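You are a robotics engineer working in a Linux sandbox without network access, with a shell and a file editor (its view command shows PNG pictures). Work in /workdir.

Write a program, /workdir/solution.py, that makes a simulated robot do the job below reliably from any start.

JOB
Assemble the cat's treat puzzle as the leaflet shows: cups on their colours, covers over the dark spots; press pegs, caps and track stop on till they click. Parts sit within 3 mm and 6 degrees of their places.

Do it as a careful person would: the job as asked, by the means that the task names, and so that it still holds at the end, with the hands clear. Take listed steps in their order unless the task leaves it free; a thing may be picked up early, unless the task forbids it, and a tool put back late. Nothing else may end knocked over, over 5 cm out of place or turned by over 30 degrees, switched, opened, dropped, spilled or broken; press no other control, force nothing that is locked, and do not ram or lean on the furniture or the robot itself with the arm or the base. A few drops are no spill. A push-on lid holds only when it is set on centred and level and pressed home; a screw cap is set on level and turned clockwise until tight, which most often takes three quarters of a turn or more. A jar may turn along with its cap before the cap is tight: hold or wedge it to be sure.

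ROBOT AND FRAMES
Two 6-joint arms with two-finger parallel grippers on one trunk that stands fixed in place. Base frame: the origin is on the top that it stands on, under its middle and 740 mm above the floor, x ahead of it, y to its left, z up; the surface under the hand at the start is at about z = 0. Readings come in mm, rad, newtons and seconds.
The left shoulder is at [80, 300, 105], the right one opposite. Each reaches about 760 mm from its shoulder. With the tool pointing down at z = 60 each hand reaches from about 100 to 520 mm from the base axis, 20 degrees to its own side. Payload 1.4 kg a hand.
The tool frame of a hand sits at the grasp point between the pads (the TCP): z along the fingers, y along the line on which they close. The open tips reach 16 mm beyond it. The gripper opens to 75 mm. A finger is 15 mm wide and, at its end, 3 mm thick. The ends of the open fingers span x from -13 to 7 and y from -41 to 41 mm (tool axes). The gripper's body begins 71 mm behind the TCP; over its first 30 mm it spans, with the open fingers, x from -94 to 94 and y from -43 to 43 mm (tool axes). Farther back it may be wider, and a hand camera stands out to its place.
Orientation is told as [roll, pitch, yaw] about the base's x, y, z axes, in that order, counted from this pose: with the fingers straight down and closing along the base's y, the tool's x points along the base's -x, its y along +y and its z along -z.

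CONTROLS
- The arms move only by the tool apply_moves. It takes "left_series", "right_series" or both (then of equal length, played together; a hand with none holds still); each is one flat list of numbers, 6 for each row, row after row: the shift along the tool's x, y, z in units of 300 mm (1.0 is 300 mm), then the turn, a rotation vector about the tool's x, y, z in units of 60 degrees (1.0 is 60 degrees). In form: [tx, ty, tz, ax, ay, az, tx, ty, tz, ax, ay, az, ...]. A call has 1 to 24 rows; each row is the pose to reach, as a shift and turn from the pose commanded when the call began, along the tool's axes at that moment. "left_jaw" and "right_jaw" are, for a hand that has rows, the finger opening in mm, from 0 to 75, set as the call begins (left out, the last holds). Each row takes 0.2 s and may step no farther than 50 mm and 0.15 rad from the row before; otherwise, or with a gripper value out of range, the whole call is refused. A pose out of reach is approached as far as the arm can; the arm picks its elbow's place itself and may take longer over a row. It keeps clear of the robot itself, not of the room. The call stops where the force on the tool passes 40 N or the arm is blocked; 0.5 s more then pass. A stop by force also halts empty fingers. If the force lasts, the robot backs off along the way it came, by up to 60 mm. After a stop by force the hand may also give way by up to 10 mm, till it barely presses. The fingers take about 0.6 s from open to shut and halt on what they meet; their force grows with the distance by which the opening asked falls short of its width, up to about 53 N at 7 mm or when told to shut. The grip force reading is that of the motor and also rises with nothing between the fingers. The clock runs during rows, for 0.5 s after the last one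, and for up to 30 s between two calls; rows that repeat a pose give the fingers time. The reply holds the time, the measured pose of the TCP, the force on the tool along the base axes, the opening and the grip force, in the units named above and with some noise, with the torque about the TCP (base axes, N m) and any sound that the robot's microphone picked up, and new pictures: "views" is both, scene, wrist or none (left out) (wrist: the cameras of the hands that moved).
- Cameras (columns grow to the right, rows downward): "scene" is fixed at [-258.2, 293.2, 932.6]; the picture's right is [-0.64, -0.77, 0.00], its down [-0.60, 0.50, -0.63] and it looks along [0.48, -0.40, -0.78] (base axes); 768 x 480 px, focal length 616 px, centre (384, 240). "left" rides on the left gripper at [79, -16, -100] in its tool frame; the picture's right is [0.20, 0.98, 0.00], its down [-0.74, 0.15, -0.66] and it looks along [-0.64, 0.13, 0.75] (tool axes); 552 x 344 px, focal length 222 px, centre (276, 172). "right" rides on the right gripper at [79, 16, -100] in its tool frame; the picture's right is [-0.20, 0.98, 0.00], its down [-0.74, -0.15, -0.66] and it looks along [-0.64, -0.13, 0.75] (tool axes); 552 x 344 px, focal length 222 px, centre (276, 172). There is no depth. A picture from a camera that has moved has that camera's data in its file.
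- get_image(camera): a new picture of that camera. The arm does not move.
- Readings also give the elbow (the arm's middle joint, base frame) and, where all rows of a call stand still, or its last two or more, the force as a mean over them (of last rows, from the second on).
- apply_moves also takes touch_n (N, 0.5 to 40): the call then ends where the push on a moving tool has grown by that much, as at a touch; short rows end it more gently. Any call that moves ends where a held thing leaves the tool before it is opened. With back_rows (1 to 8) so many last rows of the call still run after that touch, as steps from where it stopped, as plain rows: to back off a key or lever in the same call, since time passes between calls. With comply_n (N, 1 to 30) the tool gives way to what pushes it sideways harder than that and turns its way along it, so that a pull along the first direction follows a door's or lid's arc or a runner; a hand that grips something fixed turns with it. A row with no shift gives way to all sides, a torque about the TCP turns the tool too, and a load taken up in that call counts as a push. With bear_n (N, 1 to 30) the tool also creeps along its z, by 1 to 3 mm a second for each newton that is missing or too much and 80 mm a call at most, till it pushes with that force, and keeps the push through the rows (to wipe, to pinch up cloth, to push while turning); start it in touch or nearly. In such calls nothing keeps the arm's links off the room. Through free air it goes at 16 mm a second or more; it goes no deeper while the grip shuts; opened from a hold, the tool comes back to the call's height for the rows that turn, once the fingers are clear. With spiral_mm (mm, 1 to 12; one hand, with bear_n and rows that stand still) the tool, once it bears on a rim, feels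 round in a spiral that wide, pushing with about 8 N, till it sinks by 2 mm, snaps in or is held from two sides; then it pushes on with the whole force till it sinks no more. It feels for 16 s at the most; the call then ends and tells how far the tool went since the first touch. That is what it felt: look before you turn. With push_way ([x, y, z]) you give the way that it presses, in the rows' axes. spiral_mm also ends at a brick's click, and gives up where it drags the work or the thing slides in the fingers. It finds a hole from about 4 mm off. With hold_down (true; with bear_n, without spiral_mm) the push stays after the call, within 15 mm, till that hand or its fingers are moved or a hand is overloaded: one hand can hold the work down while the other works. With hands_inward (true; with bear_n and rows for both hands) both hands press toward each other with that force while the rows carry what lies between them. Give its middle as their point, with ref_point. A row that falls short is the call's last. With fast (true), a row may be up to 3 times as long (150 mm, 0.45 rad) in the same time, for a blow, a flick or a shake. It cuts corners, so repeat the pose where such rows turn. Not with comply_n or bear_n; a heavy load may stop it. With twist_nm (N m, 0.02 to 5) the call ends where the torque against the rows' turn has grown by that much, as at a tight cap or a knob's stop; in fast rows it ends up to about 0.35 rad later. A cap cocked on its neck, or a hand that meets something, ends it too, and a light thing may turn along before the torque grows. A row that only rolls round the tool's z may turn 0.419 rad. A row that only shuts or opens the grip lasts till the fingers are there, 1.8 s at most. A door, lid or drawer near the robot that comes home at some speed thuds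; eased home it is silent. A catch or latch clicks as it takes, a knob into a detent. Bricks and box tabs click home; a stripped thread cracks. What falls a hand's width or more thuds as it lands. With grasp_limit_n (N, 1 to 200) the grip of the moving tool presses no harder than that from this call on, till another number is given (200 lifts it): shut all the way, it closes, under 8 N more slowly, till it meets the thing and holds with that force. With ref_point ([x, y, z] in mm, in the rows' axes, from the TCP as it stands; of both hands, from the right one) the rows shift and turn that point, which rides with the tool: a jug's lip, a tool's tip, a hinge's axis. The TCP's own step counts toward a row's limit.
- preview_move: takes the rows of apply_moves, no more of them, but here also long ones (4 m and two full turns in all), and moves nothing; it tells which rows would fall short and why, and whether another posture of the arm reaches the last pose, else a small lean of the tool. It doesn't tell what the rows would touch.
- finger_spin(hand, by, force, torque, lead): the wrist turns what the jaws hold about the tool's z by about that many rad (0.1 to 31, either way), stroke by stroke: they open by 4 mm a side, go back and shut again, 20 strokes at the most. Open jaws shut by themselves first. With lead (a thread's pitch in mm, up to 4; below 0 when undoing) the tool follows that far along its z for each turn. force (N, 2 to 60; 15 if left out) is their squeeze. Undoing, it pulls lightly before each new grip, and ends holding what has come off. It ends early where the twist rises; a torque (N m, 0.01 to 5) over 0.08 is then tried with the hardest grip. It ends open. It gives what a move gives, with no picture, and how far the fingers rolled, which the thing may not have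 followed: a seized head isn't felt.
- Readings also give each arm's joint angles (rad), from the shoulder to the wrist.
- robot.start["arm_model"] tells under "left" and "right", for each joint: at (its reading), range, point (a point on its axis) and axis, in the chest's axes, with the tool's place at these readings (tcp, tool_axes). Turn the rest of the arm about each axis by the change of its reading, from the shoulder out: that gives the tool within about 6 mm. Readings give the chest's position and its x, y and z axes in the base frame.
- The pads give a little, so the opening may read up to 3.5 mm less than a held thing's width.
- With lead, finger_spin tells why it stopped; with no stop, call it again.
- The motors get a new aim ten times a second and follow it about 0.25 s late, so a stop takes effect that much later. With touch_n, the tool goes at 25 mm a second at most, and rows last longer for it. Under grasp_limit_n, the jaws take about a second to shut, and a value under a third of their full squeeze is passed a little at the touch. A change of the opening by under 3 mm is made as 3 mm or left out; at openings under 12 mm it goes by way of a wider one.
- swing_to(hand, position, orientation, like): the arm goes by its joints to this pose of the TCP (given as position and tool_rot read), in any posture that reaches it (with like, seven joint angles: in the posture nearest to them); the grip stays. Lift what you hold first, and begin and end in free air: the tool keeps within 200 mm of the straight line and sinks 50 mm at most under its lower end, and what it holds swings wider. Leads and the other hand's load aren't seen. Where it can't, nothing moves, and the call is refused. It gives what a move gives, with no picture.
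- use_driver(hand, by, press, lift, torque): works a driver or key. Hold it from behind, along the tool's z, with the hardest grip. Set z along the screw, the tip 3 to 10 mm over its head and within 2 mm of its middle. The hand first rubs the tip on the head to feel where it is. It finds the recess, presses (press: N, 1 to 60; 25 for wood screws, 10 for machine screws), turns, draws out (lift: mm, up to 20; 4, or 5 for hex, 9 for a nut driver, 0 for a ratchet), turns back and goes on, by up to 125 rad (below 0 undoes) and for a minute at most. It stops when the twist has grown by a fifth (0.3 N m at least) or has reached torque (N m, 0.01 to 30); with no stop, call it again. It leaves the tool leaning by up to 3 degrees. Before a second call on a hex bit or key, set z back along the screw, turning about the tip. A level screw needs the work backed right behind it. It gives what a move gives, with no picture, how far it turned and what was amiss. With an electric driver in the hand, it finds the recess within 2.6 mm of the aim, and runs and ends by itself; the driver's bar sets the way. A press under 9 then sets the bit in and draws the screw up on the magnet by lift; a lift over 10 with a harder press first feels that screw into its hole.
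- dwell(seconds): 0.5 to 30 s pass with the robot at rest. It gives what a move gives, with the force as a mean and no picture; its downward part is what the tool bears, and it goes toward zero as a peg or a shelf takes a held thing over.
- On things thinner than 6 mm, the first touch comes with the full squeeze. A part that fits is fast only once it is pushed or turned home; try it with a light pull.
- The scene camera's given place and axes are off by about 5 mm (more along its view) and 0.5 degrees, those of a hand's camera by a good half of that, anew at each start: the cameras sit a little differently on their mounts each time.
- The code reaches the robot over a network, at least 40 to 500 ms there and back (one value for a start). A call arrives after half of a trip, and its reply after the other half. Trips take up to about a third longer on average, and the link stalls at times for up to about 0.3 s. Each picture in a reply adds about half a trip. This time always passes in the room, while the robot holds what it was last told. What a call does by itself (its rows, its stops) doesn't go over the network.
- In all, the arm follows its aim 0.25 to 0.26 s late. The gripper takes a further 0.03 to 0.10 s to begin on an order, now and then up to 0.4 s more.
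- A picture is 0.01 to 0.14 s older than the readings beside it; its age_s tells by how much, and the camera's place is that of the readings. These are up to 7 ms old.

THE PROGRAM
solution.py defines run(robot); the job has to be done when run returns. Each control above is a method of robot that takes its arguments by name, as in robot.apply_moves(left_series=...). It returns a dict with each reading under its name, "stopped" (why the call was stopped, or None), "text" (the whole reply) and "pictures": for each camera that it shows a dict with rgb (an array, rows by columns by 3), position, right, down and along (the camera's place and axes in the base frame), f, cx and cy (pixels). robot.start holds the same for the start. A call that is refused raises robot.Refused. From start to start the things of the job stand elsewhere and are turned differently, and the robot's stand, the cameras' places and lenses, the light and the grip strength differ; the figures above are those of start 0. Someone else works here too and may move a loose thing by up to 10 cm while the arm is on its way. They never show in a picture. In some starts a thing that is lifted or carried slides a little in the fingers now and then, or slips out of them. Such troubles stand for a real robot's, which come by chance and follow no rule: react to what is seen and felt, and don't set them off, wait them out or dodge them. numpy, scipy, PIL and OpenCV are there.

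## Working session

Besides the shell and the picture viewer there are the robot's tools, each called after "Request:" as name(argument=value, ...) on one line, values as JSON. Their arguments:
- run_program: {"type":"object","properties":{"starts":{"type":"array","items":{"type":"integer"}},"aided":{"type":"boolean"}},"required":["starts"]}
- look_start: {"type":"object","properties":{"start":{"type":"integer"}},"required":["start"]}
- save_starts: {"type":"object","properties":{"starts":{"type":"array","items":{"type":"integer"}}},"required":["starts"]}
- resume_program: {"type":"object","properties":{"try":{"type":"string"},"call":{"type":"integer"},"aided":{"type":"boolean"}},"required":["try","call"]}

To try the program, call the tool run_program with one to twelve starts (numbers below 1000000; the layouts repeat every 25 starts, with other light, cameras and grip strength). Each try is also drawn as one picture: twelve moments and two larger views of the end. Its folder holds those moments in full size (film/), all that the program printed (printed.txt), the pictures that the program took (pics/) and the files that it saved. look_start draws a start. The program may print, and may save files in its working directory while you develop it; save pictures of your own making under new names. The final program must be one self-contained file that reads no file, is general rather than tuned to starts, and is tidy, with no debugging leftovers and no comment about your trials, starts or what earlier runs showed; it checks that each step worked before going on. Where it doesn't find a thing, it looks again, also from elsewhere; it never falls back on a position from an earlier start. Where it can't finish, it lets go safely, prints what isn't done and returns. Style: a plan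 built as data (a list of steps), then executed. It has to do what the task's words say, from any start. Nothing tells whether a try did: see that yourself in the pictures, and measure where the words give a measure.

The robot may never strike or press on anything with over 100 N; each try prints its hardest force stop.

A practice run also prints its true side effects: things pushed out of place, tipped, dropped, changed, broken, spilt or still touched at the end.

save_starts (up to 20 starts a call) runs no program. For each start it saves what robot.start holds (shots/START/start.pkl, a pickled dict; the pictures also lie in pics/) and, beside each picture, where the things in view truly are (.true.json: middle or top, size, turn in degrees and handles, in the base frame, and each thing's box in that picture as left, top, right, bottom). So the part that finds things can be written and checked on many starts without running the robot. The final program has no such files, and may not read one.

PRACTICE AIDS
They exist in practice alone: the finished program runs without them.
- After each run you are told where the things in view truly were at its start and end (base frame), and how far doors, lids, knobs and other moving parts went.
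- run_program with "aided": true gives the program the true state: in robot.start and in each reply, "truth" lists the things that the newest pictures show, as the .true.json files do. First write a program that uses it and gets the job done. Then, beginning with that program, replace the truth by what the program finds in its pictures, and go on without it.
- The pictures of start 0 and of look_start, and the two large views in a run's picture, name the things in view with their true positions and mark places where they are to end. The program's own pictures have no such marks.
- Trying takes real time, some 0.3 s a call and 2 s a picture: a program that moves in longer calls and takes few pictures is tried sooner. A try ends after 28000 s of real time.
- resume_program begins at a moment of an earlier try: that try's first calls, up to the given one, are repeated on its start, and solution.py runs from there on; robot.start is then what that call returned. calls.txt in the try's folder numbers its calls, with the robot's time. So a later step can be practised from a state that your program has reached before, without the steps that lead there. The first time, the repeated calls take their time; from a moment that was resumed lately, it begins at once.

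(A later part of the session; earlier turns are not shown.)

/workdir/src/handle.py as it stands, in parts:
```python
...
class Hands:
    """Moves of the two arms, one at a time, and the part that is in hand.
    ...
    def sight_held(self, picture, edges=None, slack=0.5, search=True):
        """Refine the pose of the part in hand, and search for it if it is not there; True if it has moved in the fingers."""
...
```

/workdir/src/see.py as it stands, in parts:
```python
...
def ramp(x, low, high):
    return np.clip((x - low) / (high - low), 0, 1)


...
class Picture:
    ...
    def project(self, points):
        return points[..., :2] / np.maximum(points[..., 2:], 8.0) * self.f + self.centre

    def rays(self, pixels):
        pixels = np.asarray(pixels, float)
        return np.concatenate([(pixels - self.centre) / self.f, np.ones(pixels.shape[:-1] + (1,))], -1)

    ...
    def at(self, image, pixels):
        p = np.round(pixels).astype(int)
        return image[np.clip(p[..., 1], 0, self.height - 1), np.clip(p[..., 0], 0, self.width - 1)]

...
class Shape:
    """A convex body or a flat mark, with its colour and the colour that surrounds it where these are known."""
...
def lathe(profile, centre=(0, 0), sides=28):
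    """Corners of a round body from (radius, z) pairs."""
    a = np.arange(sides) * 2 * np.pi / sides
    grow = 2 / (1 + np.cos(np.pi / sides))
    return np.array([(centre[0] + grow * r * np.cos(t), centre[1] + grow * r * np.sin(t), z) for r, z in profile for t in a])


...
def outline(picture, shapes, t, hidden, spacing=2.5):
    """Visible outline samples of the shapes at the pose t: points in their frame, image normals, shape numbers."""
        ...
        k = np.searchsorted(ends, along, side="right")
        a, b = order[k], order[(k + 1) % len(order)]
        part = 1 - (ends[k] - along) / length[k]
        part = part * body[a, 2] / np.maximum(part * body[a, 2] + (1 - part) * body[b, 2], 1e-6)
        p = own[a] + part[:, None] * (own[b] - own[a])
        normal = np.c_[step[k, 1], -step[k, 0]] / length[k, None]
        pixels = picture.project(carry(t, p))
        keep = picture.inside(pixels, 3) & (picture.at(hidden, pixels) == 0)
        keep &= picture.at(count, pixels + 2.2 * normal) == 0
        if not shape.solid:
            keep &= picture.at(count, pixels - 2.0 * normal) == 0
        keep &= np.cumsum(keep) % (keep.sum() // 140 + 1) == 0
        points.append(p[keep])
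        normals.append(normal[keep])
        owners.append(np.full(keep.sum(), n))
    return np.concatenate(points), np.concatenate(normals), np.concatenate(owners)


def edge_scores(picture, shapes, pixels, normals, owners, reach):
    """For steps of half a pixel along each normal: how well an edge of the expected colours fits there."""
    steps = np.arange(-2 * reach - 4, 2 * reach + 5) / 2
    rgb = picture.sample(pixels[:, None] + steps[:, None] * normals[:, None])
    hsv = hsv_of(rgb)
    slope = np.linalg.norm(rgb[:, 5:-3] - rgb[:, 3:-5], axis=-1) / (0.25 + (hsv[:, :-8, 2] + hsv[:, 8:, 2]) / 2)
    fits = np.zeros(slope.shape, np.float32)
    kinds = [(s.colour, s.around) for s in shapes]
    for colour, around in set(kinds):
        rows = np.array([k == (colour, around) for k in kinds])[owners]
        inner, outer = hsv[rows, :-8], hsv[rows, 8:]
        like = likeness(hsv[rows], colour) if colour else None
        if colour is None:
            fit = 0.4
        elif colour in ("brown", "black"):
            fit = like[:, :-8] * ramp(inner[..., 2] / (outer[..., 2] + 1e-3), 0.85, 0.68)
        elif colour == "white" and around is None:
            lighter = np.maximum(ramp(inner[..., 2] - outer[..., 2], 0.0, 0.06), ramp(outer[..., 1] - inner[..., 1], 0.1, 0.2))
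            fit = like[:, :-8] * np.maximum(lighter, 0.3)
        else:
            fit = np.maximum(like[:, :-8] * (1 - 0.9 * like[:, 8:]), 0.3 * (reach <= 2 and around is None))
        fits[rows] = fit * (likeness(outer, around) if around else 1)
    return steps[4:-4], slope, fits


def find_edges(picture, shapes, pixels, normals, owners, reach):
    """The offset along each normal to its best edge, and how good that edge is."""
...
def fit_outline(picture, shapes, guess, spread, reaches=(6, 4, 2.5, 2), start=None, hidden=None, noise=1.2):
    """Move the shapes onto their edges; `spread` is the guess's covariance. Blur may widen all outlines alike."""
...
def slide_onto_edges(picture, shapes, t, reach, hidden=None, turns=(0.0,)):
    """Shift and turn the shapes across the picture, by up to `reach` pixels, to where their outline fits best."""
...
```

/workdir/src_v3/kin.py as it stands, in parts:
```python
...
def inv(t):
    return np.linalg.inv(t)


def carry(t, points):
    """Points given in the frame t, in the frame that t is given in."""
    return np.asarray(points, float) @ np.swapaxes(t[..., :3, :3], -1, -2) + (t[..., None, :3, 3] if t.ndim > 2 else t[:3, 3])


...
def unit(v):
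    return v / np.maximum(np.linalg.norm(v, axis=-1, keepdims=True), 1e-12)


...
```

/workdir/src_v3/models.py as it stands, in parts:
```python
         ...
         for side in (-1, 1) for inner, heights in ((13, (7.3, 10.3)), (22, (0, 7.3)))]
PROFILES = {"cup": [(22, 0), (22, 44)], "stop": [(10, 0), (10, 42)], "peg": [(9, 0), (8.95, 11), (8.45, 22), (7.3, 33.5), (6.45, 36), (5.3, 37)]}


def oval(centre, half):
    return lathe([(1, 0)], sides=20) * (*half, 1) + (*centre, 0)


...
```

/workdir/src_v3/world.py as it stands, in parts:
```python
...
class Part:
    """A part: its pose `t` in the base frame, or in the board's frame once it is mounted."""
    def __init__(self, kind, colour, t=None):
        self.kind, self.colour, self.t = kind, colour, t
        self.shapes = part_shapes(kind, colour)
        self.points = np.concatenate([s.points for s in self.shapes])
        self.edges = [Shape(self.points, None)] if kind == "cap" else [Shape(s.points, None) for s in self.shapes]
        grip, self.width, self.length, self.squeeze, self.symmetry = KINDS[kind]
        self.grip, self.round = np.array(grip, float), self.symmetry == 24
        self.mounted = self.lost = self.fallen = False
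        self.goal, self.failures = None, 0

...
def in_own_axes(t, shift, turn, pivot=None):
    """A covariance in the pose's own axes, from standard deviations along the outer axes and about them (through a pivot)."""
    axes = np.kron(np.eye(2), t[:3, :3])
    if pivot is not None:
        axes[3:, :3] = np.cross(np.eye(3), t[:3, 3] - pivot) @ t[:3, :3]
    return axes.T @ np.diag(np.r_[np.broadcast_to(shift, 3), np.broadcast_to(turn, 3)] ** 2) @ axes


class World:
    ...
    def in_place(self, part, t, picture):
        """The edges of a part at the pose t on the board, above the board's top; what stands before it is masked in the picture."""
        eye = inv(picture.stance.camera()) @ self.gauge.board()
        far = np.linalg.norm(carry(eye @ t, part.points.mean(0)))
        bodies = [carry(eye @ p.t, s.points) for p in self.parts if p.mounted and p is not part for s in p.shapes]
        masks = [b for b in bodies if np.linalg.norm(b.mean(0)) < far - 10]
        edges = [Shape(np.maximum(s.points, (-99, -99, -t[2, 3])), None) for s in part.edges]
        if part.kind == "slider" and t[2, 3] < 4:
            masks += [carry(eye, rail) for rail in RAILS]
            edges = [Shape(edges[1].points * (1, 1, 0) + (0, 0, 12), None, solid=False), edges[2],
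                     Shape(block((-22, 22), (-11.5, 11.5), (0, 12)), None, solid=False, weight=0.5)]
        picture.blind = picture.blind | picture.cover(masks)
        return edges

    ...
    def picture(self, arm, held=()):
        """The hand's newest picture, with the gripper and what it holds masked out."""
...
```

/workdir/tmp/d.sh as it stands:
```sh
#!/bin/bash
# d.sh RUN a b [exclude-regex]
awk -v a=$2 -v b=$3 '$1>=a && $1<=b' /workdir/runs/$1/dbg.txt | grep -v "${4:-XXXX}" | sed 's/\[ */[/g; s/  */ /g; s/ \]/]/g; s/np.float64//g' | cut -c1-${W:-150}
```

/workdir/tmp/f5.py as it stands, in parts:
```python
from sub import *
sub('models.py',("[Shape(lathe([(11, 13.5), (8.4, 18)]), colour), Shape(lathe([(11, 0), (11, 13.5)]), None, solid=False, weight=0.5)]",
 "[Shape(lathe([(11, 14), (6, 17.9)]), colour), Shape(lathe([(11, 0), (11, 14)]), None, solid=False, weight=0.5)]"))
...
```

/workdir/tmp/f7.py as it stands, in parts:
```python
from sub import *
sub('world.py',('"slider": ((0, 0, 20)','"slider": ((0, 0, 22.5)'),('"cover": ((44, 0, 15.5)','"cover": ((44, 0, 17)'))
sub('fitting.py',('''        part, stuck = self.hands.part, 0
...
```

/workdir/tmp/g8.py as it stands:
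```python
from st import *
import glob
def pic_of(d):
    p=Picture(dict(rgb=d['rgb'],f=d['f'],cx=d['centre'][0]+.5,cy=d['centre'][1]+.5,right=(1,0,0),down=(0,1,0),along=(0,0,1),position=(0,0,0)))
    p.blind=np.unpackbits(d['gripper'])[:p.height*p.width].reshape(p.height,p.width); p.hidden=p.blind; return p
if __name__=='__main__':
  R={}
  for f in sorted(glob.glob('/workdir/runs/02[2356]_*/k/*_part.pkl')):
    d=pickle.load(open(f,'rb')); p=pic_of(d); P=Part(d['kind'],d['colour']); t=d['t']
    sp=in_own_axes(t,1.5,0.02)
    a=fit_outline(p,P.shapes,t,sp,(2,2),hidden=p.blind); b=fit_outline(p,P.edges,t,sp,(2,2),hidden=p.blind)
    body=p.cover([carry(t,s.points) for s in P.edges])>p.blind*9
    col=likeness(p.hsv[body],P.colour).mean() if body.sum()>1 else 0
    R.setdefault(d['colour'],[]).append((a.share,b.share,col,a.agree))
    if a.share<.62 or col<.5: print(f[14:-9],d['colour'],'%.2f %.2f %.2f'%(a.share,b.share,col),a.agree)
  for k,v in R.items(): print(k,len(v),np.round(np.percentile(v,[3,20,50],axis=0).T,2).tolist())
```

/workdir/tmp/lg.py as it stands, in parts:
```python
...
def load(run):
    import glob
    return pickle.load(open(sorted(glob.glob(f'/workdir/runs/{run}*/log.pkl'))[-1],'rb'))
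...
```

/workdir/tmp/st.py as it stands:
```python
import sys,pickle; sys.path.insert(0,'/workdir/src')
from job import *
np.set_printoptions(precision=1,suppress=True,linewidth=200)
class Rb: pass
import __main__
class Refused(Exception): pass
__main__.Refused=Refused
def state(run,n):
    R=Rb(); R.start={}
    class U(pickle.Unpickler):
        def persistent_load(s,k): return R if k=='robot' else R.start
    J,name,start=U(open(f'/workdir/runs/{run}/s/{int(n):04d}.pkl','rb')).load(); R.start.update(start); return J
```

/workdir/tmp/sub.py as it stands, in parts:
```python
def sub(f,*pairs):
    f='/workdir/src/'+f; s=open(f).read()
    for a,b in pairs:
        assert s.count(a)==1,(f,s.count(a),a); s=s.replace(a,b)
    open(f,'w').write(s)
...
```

View /workdir/tmp/a.png

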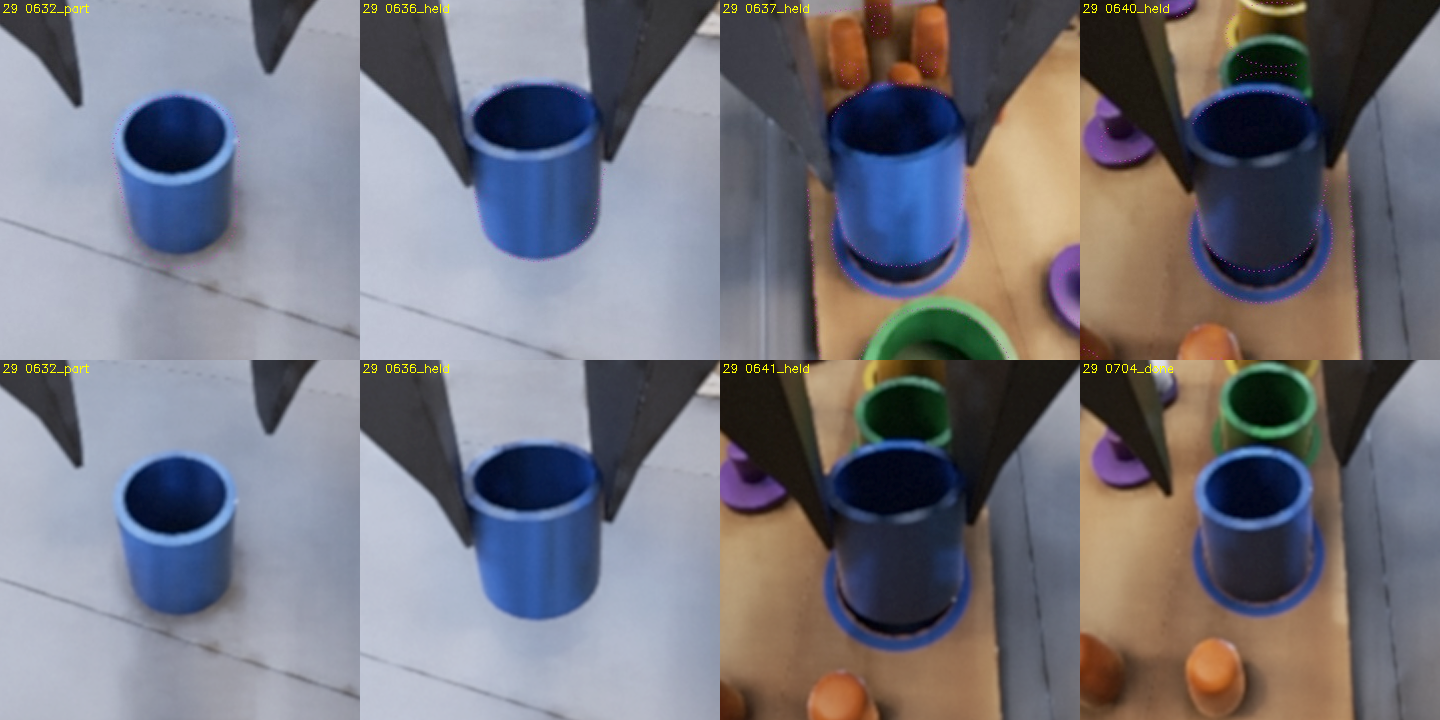

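```bash
cd /workdir/src; cat spot.py plan.py
```

```text
from world import *

# ---------------------------------------------------------------- spotting loose parts
KIND_OF = {"teal": "slider", "black": "stop", "purple": "cover", "white": "cap", "orange": "peg", **dict.fromkeys(WELLS, "cup")}


def rod(a, b, radius):
    """A box round the line from a to b: its pose and half sizes."""
    along = unit(np.subtract(b, a) + 1e-6)
    across = unit(np.cross(along, (0.3, 0.9, 0.1)))
    return pose(np.add(a, b) / 2, np.c_[across, np.cross(along, across), along]), (radius, radius, np.linalg.norm(np.subtract(b, a)) / 2 + radius / 2)


def scenery(world, hand, q):
    """Boxes round the robot and the leaflet."""
    boxes = [rod((28, 0, 0), (-112, 0, 400), 32), rod((0, 0, 0), (0, 0, 60), 52)]
    boxes += [(t @ pose(rotation=rot(1, deg(28))) @ pose((0, 0, 150)), (7, 215, 154)) for t in world.leaflet]
    for name, base in ARM_BASE.items():
        shoulder, elbow, knuckle, tool = world.gauge.frames(name, q if name == hand else PARKED)
        boxes += [(pose((*base, 0)), (43, 106, 12)), rod((*base, 20), (*base, 110), 52), rod(shoulder, elbow, 45), rod(elbow, knuckle, 50)]
        if name != hand:
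            boxes.append(rod(knuckle, tool[:3, 3], 95))
    return boxes


def behind(picture, camera, boxes):
    """Which pixels look at one of the boxes."""
    rays = picture.rays(np.stack(np.meshgrid(np.arange(0.5, picture.width, 2), np.arange(0.5, picture.height, 2)), -1)).astype(np.float32)
    hit = np.zeros(rays.shape[:2], bool)
    for t, half in boxes:
        local = inv(t) @ camera
        ways = rays @ local[:3, :3].T.astype(np.float32) + 1e-9
        ends = [(side * np.array(half) - local[:3, 3]).astype(np.float32) / ways for side in (-1, 1)]
        hit |= np.maximum(np.minimum(*ends).max(-1), 0) < np.maximum(*ends).min(-1)
    return cv2.resize(hit.astype(np.uint8), (picture.width, picture.height), interpolation=cv2.INTER_NEAREST)


def on_plane(picture, camera, pixel, height):
    way = camera[:3, :3] @ picture.rays(pixel)
    return camera[:3, 3] + way * (height - camera[2, 3]) / min(way[2], -1e-3)


def colour_mask(picture, colour, hidden):
    """The pixels that may belong to a part of this colour; white and black are judged against their surroundings."""
    if colour not in ("white", "black"):
        return (likeness(picture.hsv, colour) > 0.4) & (hidden == 0)
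    value = picture.hsv[..., 2]
    grey = cv2.inpaint(cv2.resize((value * 255).astype(np.uint8), None, fx=0.25, fy=0.25), hidden[::4, ::4], 2, cv2.INPAINT_TELEA)
    ratio = value * 255 / (cv2.resize(cv2.medianBlur(grey, 25), value.shape[::-1]) + 1.0)
    if colour == "white":
        mask = (ratio > 1.1) & (picture.hsv[..., 1] < 0.33)
    else:
        mask = (ratio < 0.55) & (picture.hsv[..., 1] * value < 0.1)
    return cv2.morphologyEx((mask & (hidden == 0)).astype(np.uint8), cv2.MORPH_OPEN, np.ones((3, 3), np.uint8)) > 0


def overlap(picture, part, seen_at, blob, hidden, corner):
    """How well the part's shadow image covers a blob in a window, and how far the blob's middle lies from its middle."""
    drawn = np.zeros(blob.shape, np.uint8)
    for shape in part.shapes:
        if shape.solid:
            pixels = picture.hull(carry(seen_at, shape.points))[1] - corner
            cv2.fillConvexPoly(drawn, np.round(pixels * 8).astype(np.int32), 1, shift=3)
    whole = drawn.sum()
    drawn = (drawn > 0) & (hidden == 0)
    if drawn.sum() < max(0.45 * whole, 8):
        return 0.0, np.zeros(2)
    return (drawn & blob).sum() / (drawn | blob).sum(), (np.argwhere(blob).mean(0) - np.argwhere(drawn).mean(0))[::-1]


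def spot(world, picture, colours, fallen=False):
    """The loose parts of these colours that a picture shows; with `fallen`, in any way of lying and on the board too."""
    camera, board = picture.stance.camera(), world.gauge.board()
    boxes = scenery(world, picture.stance.hand, picture.stance.joints())
    if fallen:
        alike = [s.points for s in BOARD if s.colour in colours or (s.colour == "brown" and "black" in colours)]
        alike += [carry(p.t, s.points) for p in world.parts if p.mounted for s in p.shapes]
        hidden = cv2.dilate(picture.cover([carry(inv(camera) @ board, points) for points in alike]), np.ones((5, 5), np.uint8))
    else:
        hidden = behind(picture, camera, [(board @ pose((0, 0, -14)), (184, 104, 18)), (board @ pose((-88, TRACK, 5)), (94, 32, 8))])
    hidden = np.pad(((hidden | picture.hidden | behind(picture, camera, boxes)) > 0).astype(np.uint8), 60, constant_values=1)
    found = []
    for colour in colours:
        mask = colour_mask(picture, colour, hidden[60:-60, 60:-60])
        count, labels, stats, middles = cv2.connectedComponentsWithStats(cv2.morphologyEx(mask.astype(np.uint8), cv2.MORPH_CLOSE, np.ones((3, 3), np.uint8)))
        labels = np.pad(labels, 60)
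        for n in range(1, count):
            part = Part(KIND_OF[colour], colour)
            level = world.level_at(on_plane(picture, camera, middles[n], BOARD_TOP + 12)) if fallen else 0.0
            place = on_plane(picture, camera, middles[n], level + 12)
            far = np.linalg.norm(place - camera[:3, 3])
            scale = picture.f / carry(inv(camera), place)[2]
            size = stats[n, 4] / scale ** 2 / np.ptp(part.points, axis=0)[[0, 2]].prod()
            if not (far < 520 and camera[2, 3] - level > 0.33 * far and -60 < place[0] < 725 and 0.2 < size < 4 and stats[n, 4] > 30):
                continue
            corner, pad = stats[n, :2], min(int(25 * scale), 60)
            window = np.s_[corner[1] + 60 - pad:corner[1] + 60 + stats[n, 3] + pad, corner[0] + 60 - pad:corner[0] + 60 + stats[n, 2] + pad]
            blob, tries = labels[window] == n, []
            for t in part.rests(fallen, level):
                pixel = middles[n]
                for _ in range(2):
                    middle = carry(t, part.points).mean(0)
                    t = shifted(t, on_plane(picture, camera, pixel, middle[2]) - middle)
                    score, off = overlap(picture, part, inv(camera) @ t, blob, hidden[window], corner - pad)
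                    pixel = pixel + off
                tries.append((score, t))
            tries.sort(key=lambda o: -o[0])
            fits = [world.sight_part(picture, part.shapes, t, (5, 5, 0.3), (0.003, 0.003, 0.2)) for score, t in tries[:4] if score > max(0.4, tries[0][0] - 0.1)]
            if fits:
                fit = max(fits, key=lambda f: f.agree * f.share)
                match = overlap(picture, part, fit.t, blob, hidden[window], corner - pad)[0]
                part.t, part.far, part.worth = fit.pose, far, ramp(match, 0.3 if part.kind == "cup" else 0.4, 0.8) * ramp(fit.share, 0.3, 0.8)
                part.worth = ramp(part.worth, 0.3, 1) if level else part.worth
                found.append(part)
    return found


def wrong_way_round(picture, part, seen_at):
    """Whether the end of a round part that faces the camera belies its pose: one end has a dark hole, the other none."""
    hollow, rings = (part.length, ((3, 6, 9), (20.2, 20.8))) if part.kind == "cup" else (0, ((1, 2, 2.8), (6.3, 7)))
    for z, outward in ((0, -1), (part.length, 1)):
        middle, rim = [picture.project(carry(seen_at, lathe([(r, z) for r in radii], sides=16))) for radii in rings]
        if -outward * unit(carry(seen_at, (0, 0, z))) @ seen_at[:3, 2] > 0.45 and picture.at(picture.blind, rim).mean() < 0.3:
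            ratio = np.median(picture.at(picture.soft, middle).sum(1)) / np.median(picture.at(picture.soft, rim).sum(1) + 1e-3)
            dbg("end", z, "ratio %.2f" % ratio)  #D
            return ratio > 0.85 if z == hollow else ratio < (0.45 if part.kind == "stop" else 0.7)
    return False


def tally(sightings, colour, others):
    """Gather the sightings of one colour into parts, the surest first, leaving out those where another part lies."""
    groups = []
    for part in sorted((p for p in sightings if p.colour == colour), key=lambda p: -p.worth):
        near = [g for g in groups if np.linalg.norm(g[0].middle() - part.middle()) < 22]
        if near:
            near[0].append(part)
        elif all(np.linalg.norm(p.middle() - part.middle()) > (p.width + part.width) * 0.55 for p in others):
            groups.append([part])
    parts = []
    for group in groups:
        weights = np.array([(p.worth + 0.01) / p.far ** 2 for p in group])
        axes = np.array([p.t[:3, 2 if p.round else 0] for p in group])
        best = group[(((axes @ axes.T > 0.95) + np.eye(len(group)) / 9) @ weights).argmax()]
        part = Part(best.kind, colour, shifted(best.t, (np.average([p.middle() for p in group], 0, weights) - best.middle()) * (1, 1, 0)))
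        part.worth = sum(p.worth for p in group)
        parts.append(part)
    return sorted(parts, key=lambda p: -p.worth)
from room import *

# ---------------------------------------------------------------- choosing holds, and stops on the table in between
PAD = np.array([-1.0, 0.0, 11.5])  # the point between the fingertips that goes on a part's grip point
YAWS = deg(np.arange(0, 360, 15))
LEANS = (-53, -45, -30, -15, 0, 15, 30, 37, 45)
BETWEEN = (np.arange(24)[:, None] - np.arange(24)) % 24
REGRASP = 14.0
UP, SIDE, OVER = range(3)


def fingertips(opening):
    """The corners of the open fingertips in the tool's frame."""
    return block((6.2, -7.3), (-opening / 2 - 1.5, opening / 2 + 1.5), (16,))


def hold_of(part, yaw, lean):
    """The tool's pose in the part's frame. From above, a peg is held low down, where it is hardly tapered."""
    axes = tool_axes(yaw, lean)
    return pose(part.grip - (0, 0, 6 * (part.kind == "peg" and abs(lean) < deg(40))) - axes @ PAD, axes)


def course_of(start, goal):
    """Poses along the straight way from one pose to another."""
    way = (start - goal)[:3, 3]
    return np.array([start] + [shifted(goal, share * way) for share in np.linspace(1, 0, int(np.linalg.norm(way) / 25) + 2)[1:]])


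def board_costs(room, hand, part, course):
    """The cost of holds along a course of tool poses in the board's frame; at a price, a hold may serve for its beginning only."""
    costs = np.maximum.accumulate([room.posture_costs(Hull(hand, part.width + 9), room.gauge.board() @ tools) for tools in course])
    leans, along = np.arccos(np.clip(-course[0][:, 2, 2], -1, 1)), course[0][:, 0, 0]
    costs = np.maximum(costs[:2].max(0), np.minimum(costs, 24).mean(0)) + (leans / 0.13) ** 2
    return costs + (part.kind == "cover") * (2 * along ** 2 + 3 * ramp(along, 0, 1))


def rest_of(t):
    return UP if t[2, 2] > 0.7 else OVER if t[2, 2] < -0.7 else SIDE


def turned_to(t, direction):
    """A round part's pose, turned about its axis till its y axis lies nearest to that direction."""
    x, y, _ = t[:3, :3].T @ direction
    return t @ pose(rotation=rot(2, np.arctan2(-x, y)))


class Transfer:
    """The cheapest way for a part from where it lies to its poses on the board, over free spots where it is taken anew.

    A mode is a way of resting (the part's tilt) together with a lean of the tool."""

    def __init__(self, world, part, goals, without=(), far_from=()):
        self.world, self.part, self.goals = world, part, goals
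        self.room = Room(world, [part, *without], caution=1 + min(part.failures, 5))
        self.hulls = {hand: Hull(hand, part.width + 14) for hand in HANDS}
        self.tilts = {UP: (0,), SIDE: (0, 90, -90), OVER: (0, 90, -90, 180)}[max(rest_of(part.t), SIDE * (part.round and part.failures > 0))]
        self.modes = [(tilt, lean) for tilt in self.tilts for lean in LEANS]
        tilts, leans = np.array(self.modes).T
        self.rests = np.abs(tilts) // 90
        misfit = np.abs(wrap(deg((leans - tilts)[:, None] - (leans - tilts))))
        links = np.where(misfit < deg(9), misfit * 25, np.inf)
        self.turnable = np.where((self.rests[:, None] != SIDE) | (np.arange(24) == 0), 0, np.inf)
        self.spots = self.free_spots(far_from)
        costs = self.costs_at(self.spots)
        last = np.full((2, len(self.modes), 24), np.inf)
        for n, hand in enumerate(HANDS):
            for m, lean in enumerate(LEANS):
                if abs(lean) <= 30:
                    last[n, m] = self.goal_costs(hand, hold_of(part, YAWS, deg(lean)))
        last = last.reshape(2, len(self.modes), part.symmetry, -1).min(2)
        self.holding = last = np.tile(last, part.symmetry)
        for _ in range(3):
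            picks = (costs[..., None] + (self.holding + self.turnable)[:, None][..., BETWEEN]).min((0, 3))
            self.lying = REGRASP + np.stack([picks[:, self.rests == rest].min(1, initial=np.inf) for rest in range(3)], 1)
            if part.round:
                self.lying[:, ::2] = self.lying[:, ::2].min(-1, keepdims=True)
            puts = (costs[..., None] + self.lying[:, self.rests][..., BETWEEN]).min((1, 3)) + self.turnable
            self.holding = np.minimum(last, (links[..., None] + puts[:, None]).min(2))

    def free_spots(self, far_from):
        """Up to 28 places on the table, roomy ones first, spread over both arms' reach."""
        grid = np.stack(np.meshgrid(np.arange(120, 560, 20.0), self.world.gauge.x[-2] + np.arange(-540, 541, 20.0)), -1).reshape(-1, 2)
        free = cv2.distanceTransform((self.room.maps[0] == 0).astype(np.uint8), cv2.DIST_L2, 5) * Room.CELL
        space = free[tuple(np.round((grid - Room.LOW) / Room.CELL).astype(int).T)]
        reach = np.min([np.linalg.norm(grid - base, axis=1) for base in ARM_BASE.values()], 0)
        worth = np.minimum(space, 110) - 0.1 * np.abs(reach - 290)
        spots = []
        for k in np.argsort(-worth):
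            apart = all(np.linalg.norm(grid[k] - s) > 65 for s in spots) and all(np.linalg.norm(grid[k] - p[:2]) > 250 for p in far_from)
            if space[k] > np.linalg.norm((self.part.points - self.part.grip)[:, :2], axis=1).max() + 24 and apart and len(spots) < 28:
                spots.append(grid[k])
        return np.array(spots)

    def tools_at(self, places, turn=0.0, level=0.0):
        """Tool poses for each place, mode and yaw."""
        return np.stack([self.part.resting(places[:, None], turn + YAWS + np.pi * (tilt < 0), deg(tilt), level) @ hold_of(self.part, 0, deg(lean - tilt))
                         for tilt, lean in self.modes], 1)

    def costs_at(self, places, turn=0.0, level=0.0):
        tools = self.tools_at(places, turn, level)
        costs = np.array([self.room.posture_costs(self.hulls[hand], tools.reshape(-1, 4, 4)) for hand in HANDS])
        return costs.reshape(2, *tools.shape[:3]) + (np.array(self.modes)[:, 1:] / 30) ** 2

    def goal_costs(self, hand, holds, turn=np.eye(4)):
        return board_costs(self.room, hand, self.part, [goal @ turn @ holds for goal in self.goals])

    def picks(self):
        """The ways to take the part: cost, hand, tool pose, the width between the fingers and their opening beforehand."""
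        part, rest = self.part, rest_of(self.part.t)
        turn = np.arctan2(*part.t[1::-1, 2 if rest == SIDE else 0])
        place, level = carry(part.t, part.grip)[None], carry(part.t, part.points)[:, 2].min()
        after = self.holding + self.turnable
        after = after.min(-1, keepdims=True) if part.round and rest != SIDE else after
        costs = self.costs_at(place, turn, level)[:, 0] + after + np.where(self.rests == rest, 0, np.inf)[:, None]
        tools = self.tools_at(place, turn, level)[0]
        options = [(costs[n, m, k], HANDS[n], tools[m, k], part.width, part.width + 14) for n, m, k in np.argwhere(np.isfinite(costs))]
        later = self.lying[:, rest].min() + 1.5 * REGRASP
        if part.failures > 2 or all(option[0] > later for option in options):
            options += self.awkward_picks(turn, level, later)
        return options

    def awkward_picks(self, turn, level, later):
        """Holds that serve only to bring the part to a better place: tight, rolled to one side, askew, off its middle or end to end."""
        part = self.part
        grips = [(part.grip, YAWS, part.width, spare, 0) for spare in (9, 14)]
        if rest_of(part.t) == SIDE and part.round:
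            grips = [((0, 0, along * part.length), deg([skew, -skew, 180 + skew, 180 - skew]), part.width, spare + 0.35 * skew, (skew / 15) ** 2 + 20 * abs(along - 0.5))
                     for along in (0.2, 0.35, 0.5, 0.65, 0.8) for skew in (0, 12, 24, 36, 45) for spare in (9, 14)]
            grips += [((0, 0, part.length / 2), deg([90 + skew, 90 - skew, skew - 90, -skew - 90]), part.length + 2, 9 + 0.3 * min(skew, 20), REGRASP / 2 + (skew / 12) ** 2)
                      for skew in (0, 10, 20, 30, 40)]
        for point, yaws, width, spare, cost in grips:
            yaw, lean, roll = block(yaws, np.arange(-52, 46, 8), (-21, -14, -7, 0, 7, 14, 21)).T
            axes = tool_axes(turn + yaw, deg(lean)) @ rot(0, deg(roll))
            tools = pose(carry(part.t, point) - axes @ PAD, axes)
            lift = np.maximum(level + 0.3 - carry(tools, fingertips(width + spare))[..., 2].min(1), 0)
            tools = above(tools, lift[:, None])
            for hand in HANDS:
                costs = self.room.posture_costs(Hull(hand, width + spare), tools) + np.where(lift < 3, lift, np.inf)
                costs += later + cost + (lean / 30) ** 2 + (roll / 8) ** 2 + max(14 - spare, 0) / 3
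                yield from [(costs[k], hand, tools[k], width, width + spare) for k in np.argsort(costs)[:4] if np.isfinite(costs[k])]

    def puts(self, hand, held):
        """Where to bring a part with the pose `held` in the tool's frame: cost, whether it is the goal, turn or pose."""
        part, hold = self.part, inv(held)
        turns = pose(rotation=rot(2, np.arange(part.symmetry) * 2 * np.pi / part.symmetry))
        options = [(cost, True, turn) for cost, turn in zip(self.goal_costs(hand, hold, turns), turns)]
        hanging = tool_axes(YAWS) @ held[:3, :3]
        tips = carry(hold, block((-8, 7), (0,), (19,)))
        lowest = (np.r_[part.points, tips] @ hanging[0, 2]).min()
        ways = [(pose(np.c_[self.spots, np.full(len(self.spots), -lowest)][:, None] - hanging @ part.grip * (1, 1, 0), hanging), 6 * REGRASP)]
        ways += [(part.resting(self.spots[:, None], YAWS + np.pi * (tilt < 0), deg(tilt + off)), self.lying[:, abs(tilt) // 90].ravel() + abs(off) / 2)
                 for tilt in self.tilts for off in ((0, -4, 4, -8, 8) if part.round else (0,))]
        for poses, later in ways:
            poses = poses.reshape(-1, 4, 4)
            tools = poses @ hold
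            costs = self.room.posture_costs(self.hulls[hand], tools) + later
            costs += np.linalg.norm(tools[:, :2, 3] - self.world.arms[hand].tool[:2, 3], axis=1) / 250
            options += [(costs[k], False, poses[k]) for k in np.argsort(costs)[:6]]
        return [o for o in options if np.isfinite(o[0])]
```

```bash
cd /workdir; cp -r src src_v4; cd tmp; cat sub.py; cat > e1.py <<'EOF'
from sub import *
sub('see.py',
('''    if colour == "white":
        return ramp(sat, 0.34''','''    if colour == "hollow":
        return np.ones_like(val)
    if colour == "white":
        return ramp(sat, 0.34'''),
('''        keep &= picture.at(count, pixels + 2.2 * normal) == 0
        if not shape.solid:
            keep &= picture.at(count, pixels - 2.0 * normal) == 0
''','''        if shape.colour == "hollow":  # a mouth in the top face
            keep &= unit(inv(t)[:3, 3] - own.mean(0))[2] > 0.25
        else:
            keep &= picture.at(count, pixels + 2.2 * normal) == 0
            keep &= shape.solid or picture.at(count, pixels - 2.0 * normal) == 0
'''),
('elif colour in ("brown", "black"):','elif colour in ("brown", "black", "hollow"):'))
EOF
python e1.py; cat > c1.py <<'EOF'
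from g8 import *
import sys
# inner radius of the cup's mouth from part pictures
R=[]
for f in sorted(glob.glob('/workdir/runs/02[3567]_*/k/*_part.pkl')):
    d=pickle.load(open(f,'rb'))
    if d['kind']!='cup': continue
    p=pic_of(d); P=Part('cup',d['colour']); t=d['t']
    if (d['camera']@t)[2,2]<.9: continue
    sp=in_own_axes(t,1.0,0.003)
    a=fit_outline(p,P.shapes,t,sp,(2,2),hidden=p.blind)
    if a.share<.75: continue
    M=[Shape(lathe([(19,44)]),'hollow',solid=False)]
    pts,n,o=outline(p,M,a.t,p.blind); px=p.project(carry(a.t,pts))
    off,q=find_edges(p,M,px,n,o,4)
    e=px+off[:,None]*n; rays=p.rays(e); T=inv(a.t); w=rays@T[:3,:3].T; X=T[:3,3]+w*((44-T[2,3])/w[:,2])[:,None]
    X=X[q>.3]; A=np.c_[2*X[:,:2],np.ones(len(X))]; s=np.linalg.lstsq(A,(X[:,:2]**2).sum(1),rcond=None)[0]
    r=np.sqrt(s[2]+s[0]**2+s[1]**2); look=unit(T[:2,3])
    R.append((r,s[:2]@look,(q>.3).mean()))
R=np.array(R); print(len(R)); np.set_printoptions(precision=2); print(np.percentile(R,[5,25,50,75,95],axis=0))
EOF
python c1.py
```

```text
def sub(f,*pairs):
    f='/workdir/src/'+f; s=open(f).read()
    for a,b in pairs:
        assert s.count(a)==1,(f,s.count(a),a); s=s.replace(a,b)
    open(f,'w').write(s)
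def cut(f,a,b,new):
    f='/workdir/src/'+f; s=open(f).read(); i=s.index(a); j=s.index(b,i) if b else len(s)
    open(f,'w').write(s[:i]+new+s[j:])
69
[[18.51 -0.36  0.95]
 [18.67  0.06  1.  ]
 [18.78  0.18  1.  ]
 [18.82  0.32  1.  ]
 [19.15  0.47  1.  ]]
```

```bash
cd /workdir/tmp; cat > e1.py <<'EOF'
from sub import *
sub('models.py',
('''def oval(centre, half):''','''CUP_MOUTH = Shape(lathe([(18.8, 44)]), "hollow", solid=False)


def oval(centre, half):'''),
('''(5.3, 37)]}


CUP''','''(5.3, 37)]}
CUP'''))
sub('world.py',
('''        grip, self.width''','''        self.marks = [CUP_MOUTH] * (kind == "cup")
        self.edges += self.marks
        grip, self.width'''),
('edges = [Shape(np.maximum(s.points, (-99, -99, -t[2, 3])), None) for s in part.edges]','edges = [Shape(np.maximum(s.points, (-99, -99, -t[2, 3])), s.colour, solid=s.solid) for s in part.edges]'))
EOF
python e1.py; cat > c2.py <<'EOF'
from g8 import *
import sys
np.set_printoptions(precision=1)
# part pictures: error against truth with and without the mouth
R=[]
for f in sorted(glob.glob('/workdir/runs/02[3567]_*/k/*_part.pkl')):
    d=pickle.load(open(f,'rb'))
    if d['kind']!='cup' or not d['truth']: continue
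    p=pic_of(d); P=Part('cup',d['colour']); g=inv(d['camera'])@d['guess']
    if d['guess'][2,2]<.9: continue
    c=carry(d['guess'],(0,0,22)); T=[t for t in d['truth'] if 'cup' in t['name'] and np.linalg.norm(np.array(t['centre'])-c)<40]
    if not T: continue
    sp=in_own_axes(d['guess'],(8,8,0.8),(0.005,0.005,0.2)); out=[]
    for S in (P.shapes,P.shapes+P.marks):
        a=fit_outline(p,S,g,sp,(5,3,2,2),slide_onto_edges(p,S,g,22,p.blind),p.blind)
        out+=[a.share,np.linalg.norm((carry(d['camera']@a.t,(0,0,22))-T[0]['centre'])[:2])]
    R.append(out)
    if out[0]<.7 or out[2]<.75 or abs(out[1]-out[3])>1: print(f[14:-9],d['colour'],np.round(out,2).tolist())
R=np.array(R); np.set_printoptions(precision=2); print(len(R)); print(np.percentile(R,[5,25,50,75,95],axis=0))
EOF
python c2.py
```

```text
025_start22/k/0604 yellow [0.55, 3.0, 0.99, 0.43]
026_start27/k/0539 yellow [0.55, 0.64, 0.99, 2.45]
027_start28/k/0533 yellow [0.76, 2.56, 0.97, 0.84]
027_start29/k/0632 blue [0.38, 5.14, 0.88, 2.32]
027_start32/k/0725 yellow [0.68, 2.36, 0.95, 4.66]
027_start33/k/0607 blue [0.38, 13.37, 0.48, 7.71]
027_start33/k/0671 blue [0.87, 2.01, 0.91, 4.17]
72
[[0.62 0.5  0.88 0.46]
 [0.88 1.57 0.93 1.42]
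 [0.94 2.06 0.96 2.07]
 [0.97 3.3  0.97 3.33]
 [0.99 5.64 0.99 5.76]]
```

```bash
cd /workdir/tmp; W=170 ./d.sh 027_start33 606 675 "^[0-9]* board" | head -30; G=0.8 python v.py 027_start33 4 90 2 o607 607 o671 671
```

```text
606 DONE 81/85 c0.56 [-1.1 -0.1 -0.] true [-1.1 0.5 0.] t0
606 ===== blue cup clock 1335 cpu 138
606 take left cost 20.2 lean -53 roll 0 open 58 [633.2 605.2 21.6] 0
607 part ['33/93', '33/93'] [-10.7 -7.5 -1.2] axis -0 ('true', array([-8.5, -7.3, -1.6]), 52.0, 0)
607 TROUBLE the part is not where it was
609 search blue []
610 search blue []
611 search blue []
612 search blue []
612 search blue []
612 search blue []
613 search blue []
614 search blue []
614 search blue []
614 search blue []
615 search blue []
616 search blue []
617 search blue []
619 search blue []
620 search blue []
622 search blue []
625 search blue []
626 search blue []
628 search blue []
629 search blue []
631 search blue []
632 search blue []
633 search blue []
634 search blue []
635 search blue []
```

View /workdir/tmp/a.png

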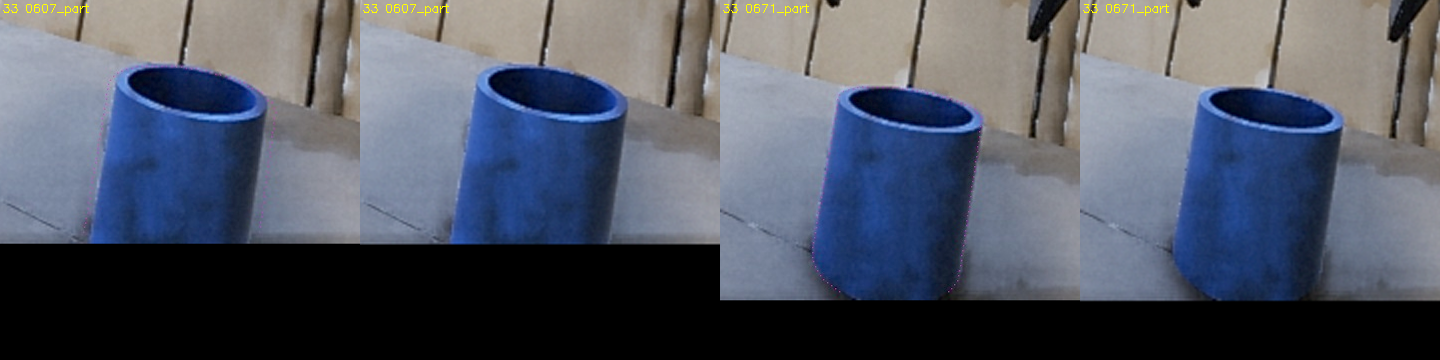

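```bash
cd /workdir/tmp; cat > c3.py <<'EOF'
from g8 import *
import sys
np.set_printoptions(precision=1)
R=[]
for f in sorted(glob.glob('/workdir/runs/02[567]_*/k/*_part.pkl')):
    d=pickle.load(open(f,'rb'))
    if not d['truth']: continue
    p=pic_of(d); P=Part(d['kind'],d['colour']); g=inv(d['camera'])@d['guess']; C=(23*(P.kind=='cover'),0,P.length/2)
    c=carry(d['guess'],C); T=[t for t in d['truth'] if P.kind in t['name'] and np.linalg.norm(np.array(t['centre'])-c)<30]
    if not T: continue
    sp=in_own_axes(d['guess'],(8,8,0.8),(0.005,0.005,0.2)); out=[]; S=P.shapes+P.marks
    for r in (22,6):
        a=fit_outline(p,S,g,sp,(5,3,2,2),slide_onto_edges(p,S,g,r,p.blind),p.blind)
        out+=[a.share,a.agree,np.linalg.norm((carry(d['camera']@a.t,C)-T[0]['centre'])[:2])]
    R.append(out)
    if out[4]>out[1]+5: print(f[14:-9],d['colour'],np.round(out,2).tolist())
R=np.array(R); print(len(R), (R[:,1]>R[:,4]+5).sum())
EOF
python c3.py; cat > c4.py <<'EOF'
from g8 import *
np.set_printoptions(precision=1)
R=[]
for f in sorted(glob.glob('/workdir/runs/02[3567]_*/k/*_done.pkl')):
    d=pickle.load(open(f,'rb'))
    if d['kind']!='cup' or not d['truth']: continue
    p=pic_of(d); P=Part('cup',d['colour']); g=inv(d['camera'])@d['guess']
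    c=carry(d['guess'],(0,0,22)); T=[t for t in d['truth'] if 'cup' in t['name'] and np.linalg.norm(np.array(t['centre'])-c)<40]
    S=[Shape(np.maximum(s.points,(-99,-99,14)),s.colour,solid=s.solid) for s in P.edges]
    sp=in_own_axes(d['guess'],(3,3,3),(0.15,0.15,0.01),carry(d['guess'],(0,0,14)))
    a=fit_outline(p,S,g,sp,(5,3,2,2),slide_onto_edges(p,S,g,10,p.blind),p.blind)
    m=inv(g)@a.t; top=carry(m,(0,0,44))-(0,0,44); tilt=np.degrees(np.arccos(min(m[2,2],1)))
    R.append([a.share,np.linalg.norm(top[:2]),top[2],tilt])
    if a.share<.7 or R[-1][1]>2.5 or abs(top[2])>1.5 or tilt>4: print(f[14:-9],d['colour'],np.round(R[-1],2).tolist(),T and (T[0]['tilt'],T[0]['centre'][2]))
R=np.array(R); np.set_printoptions(precision=2); print(len(R)); print(np.percentile(R,[5,25,50,75,95],axis=0))
EOF
python c4.py
```

```text
025_start14/k/0043 teal [0.35, 30.0, 2.48, 0.43, 37.0, 2.9]
026_start23/k/0391 orange [0.72, 38.0, 1.87, 0.81, 44.0, 4.02]
027_start32/k/0427 orange [0.48, 25.0, 2.5, 0.64, 34.0, 0.78]
027_start33/k/0607 blue [0.48, 74.0, 7.71, 0.6, 94.0, 7.15]
430 3
027_start29/k/0704 blue [0.54, 7.93, 4.11, 8.02] (17, 44.0)
62
[[ 0.83  0.27 -0.85  0.28]
 [ 0.91  0.55 -0.38  0.64]
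 [ 0.94  0.76 -0.21  0.99]
 [ 0.96  0.94  0.23  1.42]
 [ 0.98  1.13  0.57  2.55]]
```

```bash
cd /workdir/tmp; cat > hh.py <<'EOF'
from g8 import *
import types,debug
np.set_printoptions(precision=1)
def held_fit(d,edges=None,slack=.5):
    p=pic_of(d); H=Hands.__new__(Hands); H.part=Part(d['kind'],d['colour']); H.arm=types.SimpleNamespace(hand='left')
    H.gauge=types.SimpleNamespace(mount=lambda h:d['mount']); H.taken=H.held=d['mount']@d['guess']
    out={}
    import handle
    handle.dbg_held=lambda H,pic,e,near,fit: out.update(near=near,fit=fit)
    moved=H.sight_held(p,edges and edges(H.part),slack)
    t=d['camera']@out['fit'].t; P=H.part; c=carry(t,(23*(P.kind=='cover'),0,P.length/2))
    T=[x for x in d['truth'] or [] if P.kind in x['name'] and np.linalg.norm(np.array(x['centre'])-c)<30]
    m=inv(d['guess'])@out['fit'].t
    return dict(out,moved=moved,T=T and T[0],err=c-T[0]['centre'] if T else None,tilt=np.degrees(np.arccos(np.clip(t[2,2],-1,1))),swing=np.degrees(np.arccos(min(m[2,2],1))),pic=p,H=H)
def line(f,r):
    return ' '.join(map(str,[f[14:-9],'%d/%d'%(r['near'].agree,r['near'].seen),'SLID %d/%d sw%.0f'%(r['fit'].agree,r['fit'].seen,r['swing']) if r['fit'] is not r['near'] else '','moved'*int(r['moved']),'tilt %.0f'%r['tilt'],r['T'] and 'true %d'%r['T']['tilt'],r['err']]))
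if __name__=='__main__':
  R=[]
  for f in sorted(glob.glob('/workdir/runs/%s_*/k/*_held.pkl'%sys.argv[1])):
    d=pickle.load(open(f,'rb'))
    if d['kind']!=sys.argv[2]: continue
    r=held_fit(d); R.append(r['near'].share)
    if r['fit'] is not r['near'] or (r['T'] and abs(r['tilt']-r['T']['tilt'])>5): print(line(f,r))
  print(len(R),np.percentile(R,[5,25,50,75]).round(2).tolist())
EOF
python hh.py '02[67]' cup
```

```text
027_start29/k/0636 28/133 SLID 107/126 sw0 moved tilt 0 true 0 [ 0.4  2.1 -2.4]
027_start29/k/0637 48/132   tilt 0 true 17 [-0.2  2.4 -3.4]
027_start29/k/0640 67/131   tilt 0 true 17 [ 0.4 -1.3  1.1]
027_start29/k/0641 65/131   tilt 0 true 17 [ 0.  -2.1 -1.5]
027_start29/k/0647 61/132   tilt 0 true 17 [-0.2 -2.3 -1.4]
027_start29/k/0653 62/131   tilt 0 true 17 [ 0.7 -2.4 -2.4]
027_start29/k/0664 69/131 SLID 104/127 sw19 moved tilt 19 true 17 [-0.3 -0.4  1.8]
027_start29/k/0672 63/132   tilt 0 true 18 [-0.2 -1.3 -2.2]
027_start29/k/0683 63/132 SLID 102/130 sw19 moved tilt 19 true 17 [-0.8 -0.5  0.3]
027_start29/k/0692 61/131 SLID 97/130 sw20 moved tilt 20 true 17 [-0.6 -0.7  2.3]
027_start29/k/0701 51/132   tilt 1 true 18 [ 0.3 -1.5 -2.4]
216 [0.52, 0.76, 0.82, 0.91]
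```

```bash
cd /workdir/tmp; cat > c5.py <<'EOF'
from hh import *
import see,handle
for f in sorted(glob.glob('/workdir/runs/02[67]_*/k/*_held.pkl')):
    d=pickle.load(open(f,'rb'))
    if d['kind']!='cup': continue
    log=[]
    def fo(*a,**k):
        r=see.fit_outline(*a,**k); log.append(r); return r
    handle.fit_outline=fo
    r=held_fit(d)
    if r['near'].share<.6: print(f[14:-9],r['T'] and r['T']['tilt'],'%.0f'%r['tilt'],' '.join('%.2f'%x.share for x in log),'mouth %.2f'%r['near'].borne_out[r['near'].owners==1].mean())
EOF
python c5.py
```

```text
026_start20/k/0548 1 1 0.52 0.56 0.42 0.43 0.34 0.59 0.30 0.71 0.17 0.29 0.17 0.44 mouth 0.50
027_start29/k/0636 0 0 0.21 0.85 0.63 0.51 0.58 0.32 0.23 0.35 0.16 0.23 0.15 0.31 mouth 0.02
027_start29/k/0637 17 0 0.36 0.49 0.23 0.54 0.10 0.72 0.15 0.53 0.14 0.34 0.21 0.31 mouth 0.08
027_start29/k/0640 17 0 0.51 0.57 0.37 0.61 0.39 0.58 0.33 0.51 0.32 0.38 0.23 0.38 mouth 0.33
027_start29/k/0641 17 0 0.50 0.64 0.38 0.71 0.34 0.69 0.27 0.60 0.27 0.49 0.20 0.39 mouth 0.09
027_start29/k/0647 17 0 0.46 0.58 0.34 0.65 0.33 0.61 0.28 0.52 0.26 0.44 0.25 0.37 mouth 0.14
027_start29/k/0653 17 0 0.47 0.61 0.32 0.67 0.34 0.66 0.29 0.57 0.28 0.44 0.25 0.38 mouth 0.10
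027_start29/k/0664 17 19 0.53 0.60 0.38 0.70 0.35 0.82 0.30 0.50 0.28 0.76 0.24 0.44 mouth 0.12
027_start29/k/0672 18 0 0.48 0.60 0.35 0.70 0.33 0.66 0.29 0.54 0.31 0.44 0.25 0.40 mouth 0.10
027_start29/k/0683 17 19 0.48 0.56 0.30 0.69 0.34 0.78 0.35 0.47 0.28 0.75 0.26 0.39 mouth 0.07
027_start29/k/0692 17 20 0.47 0.57 0.35 0.62 0.29 0.75 0.29 0.73 0.29 0.50 0.22 0.33 mouth 0.05
027_start29/k/0701 18 1 0.39 0.54 0.38 0.68 0.34 0.67 0.31 0.59 0.31 0.52 0.24 0.49 mouth 0.05
027_start31/k/0631 1 1 0.55 0.62 0.47 0.49 0.37 0.32 0.26 0.40 0.29 0.45 0.37 0.44 mouth 0.50
027_start32/k/0741 1 1 0.59 0.60 0.58 0.36 0.46 0.68 0.40 0.76 0.20 0.50 0.26 0.47 mouth 0.61
```

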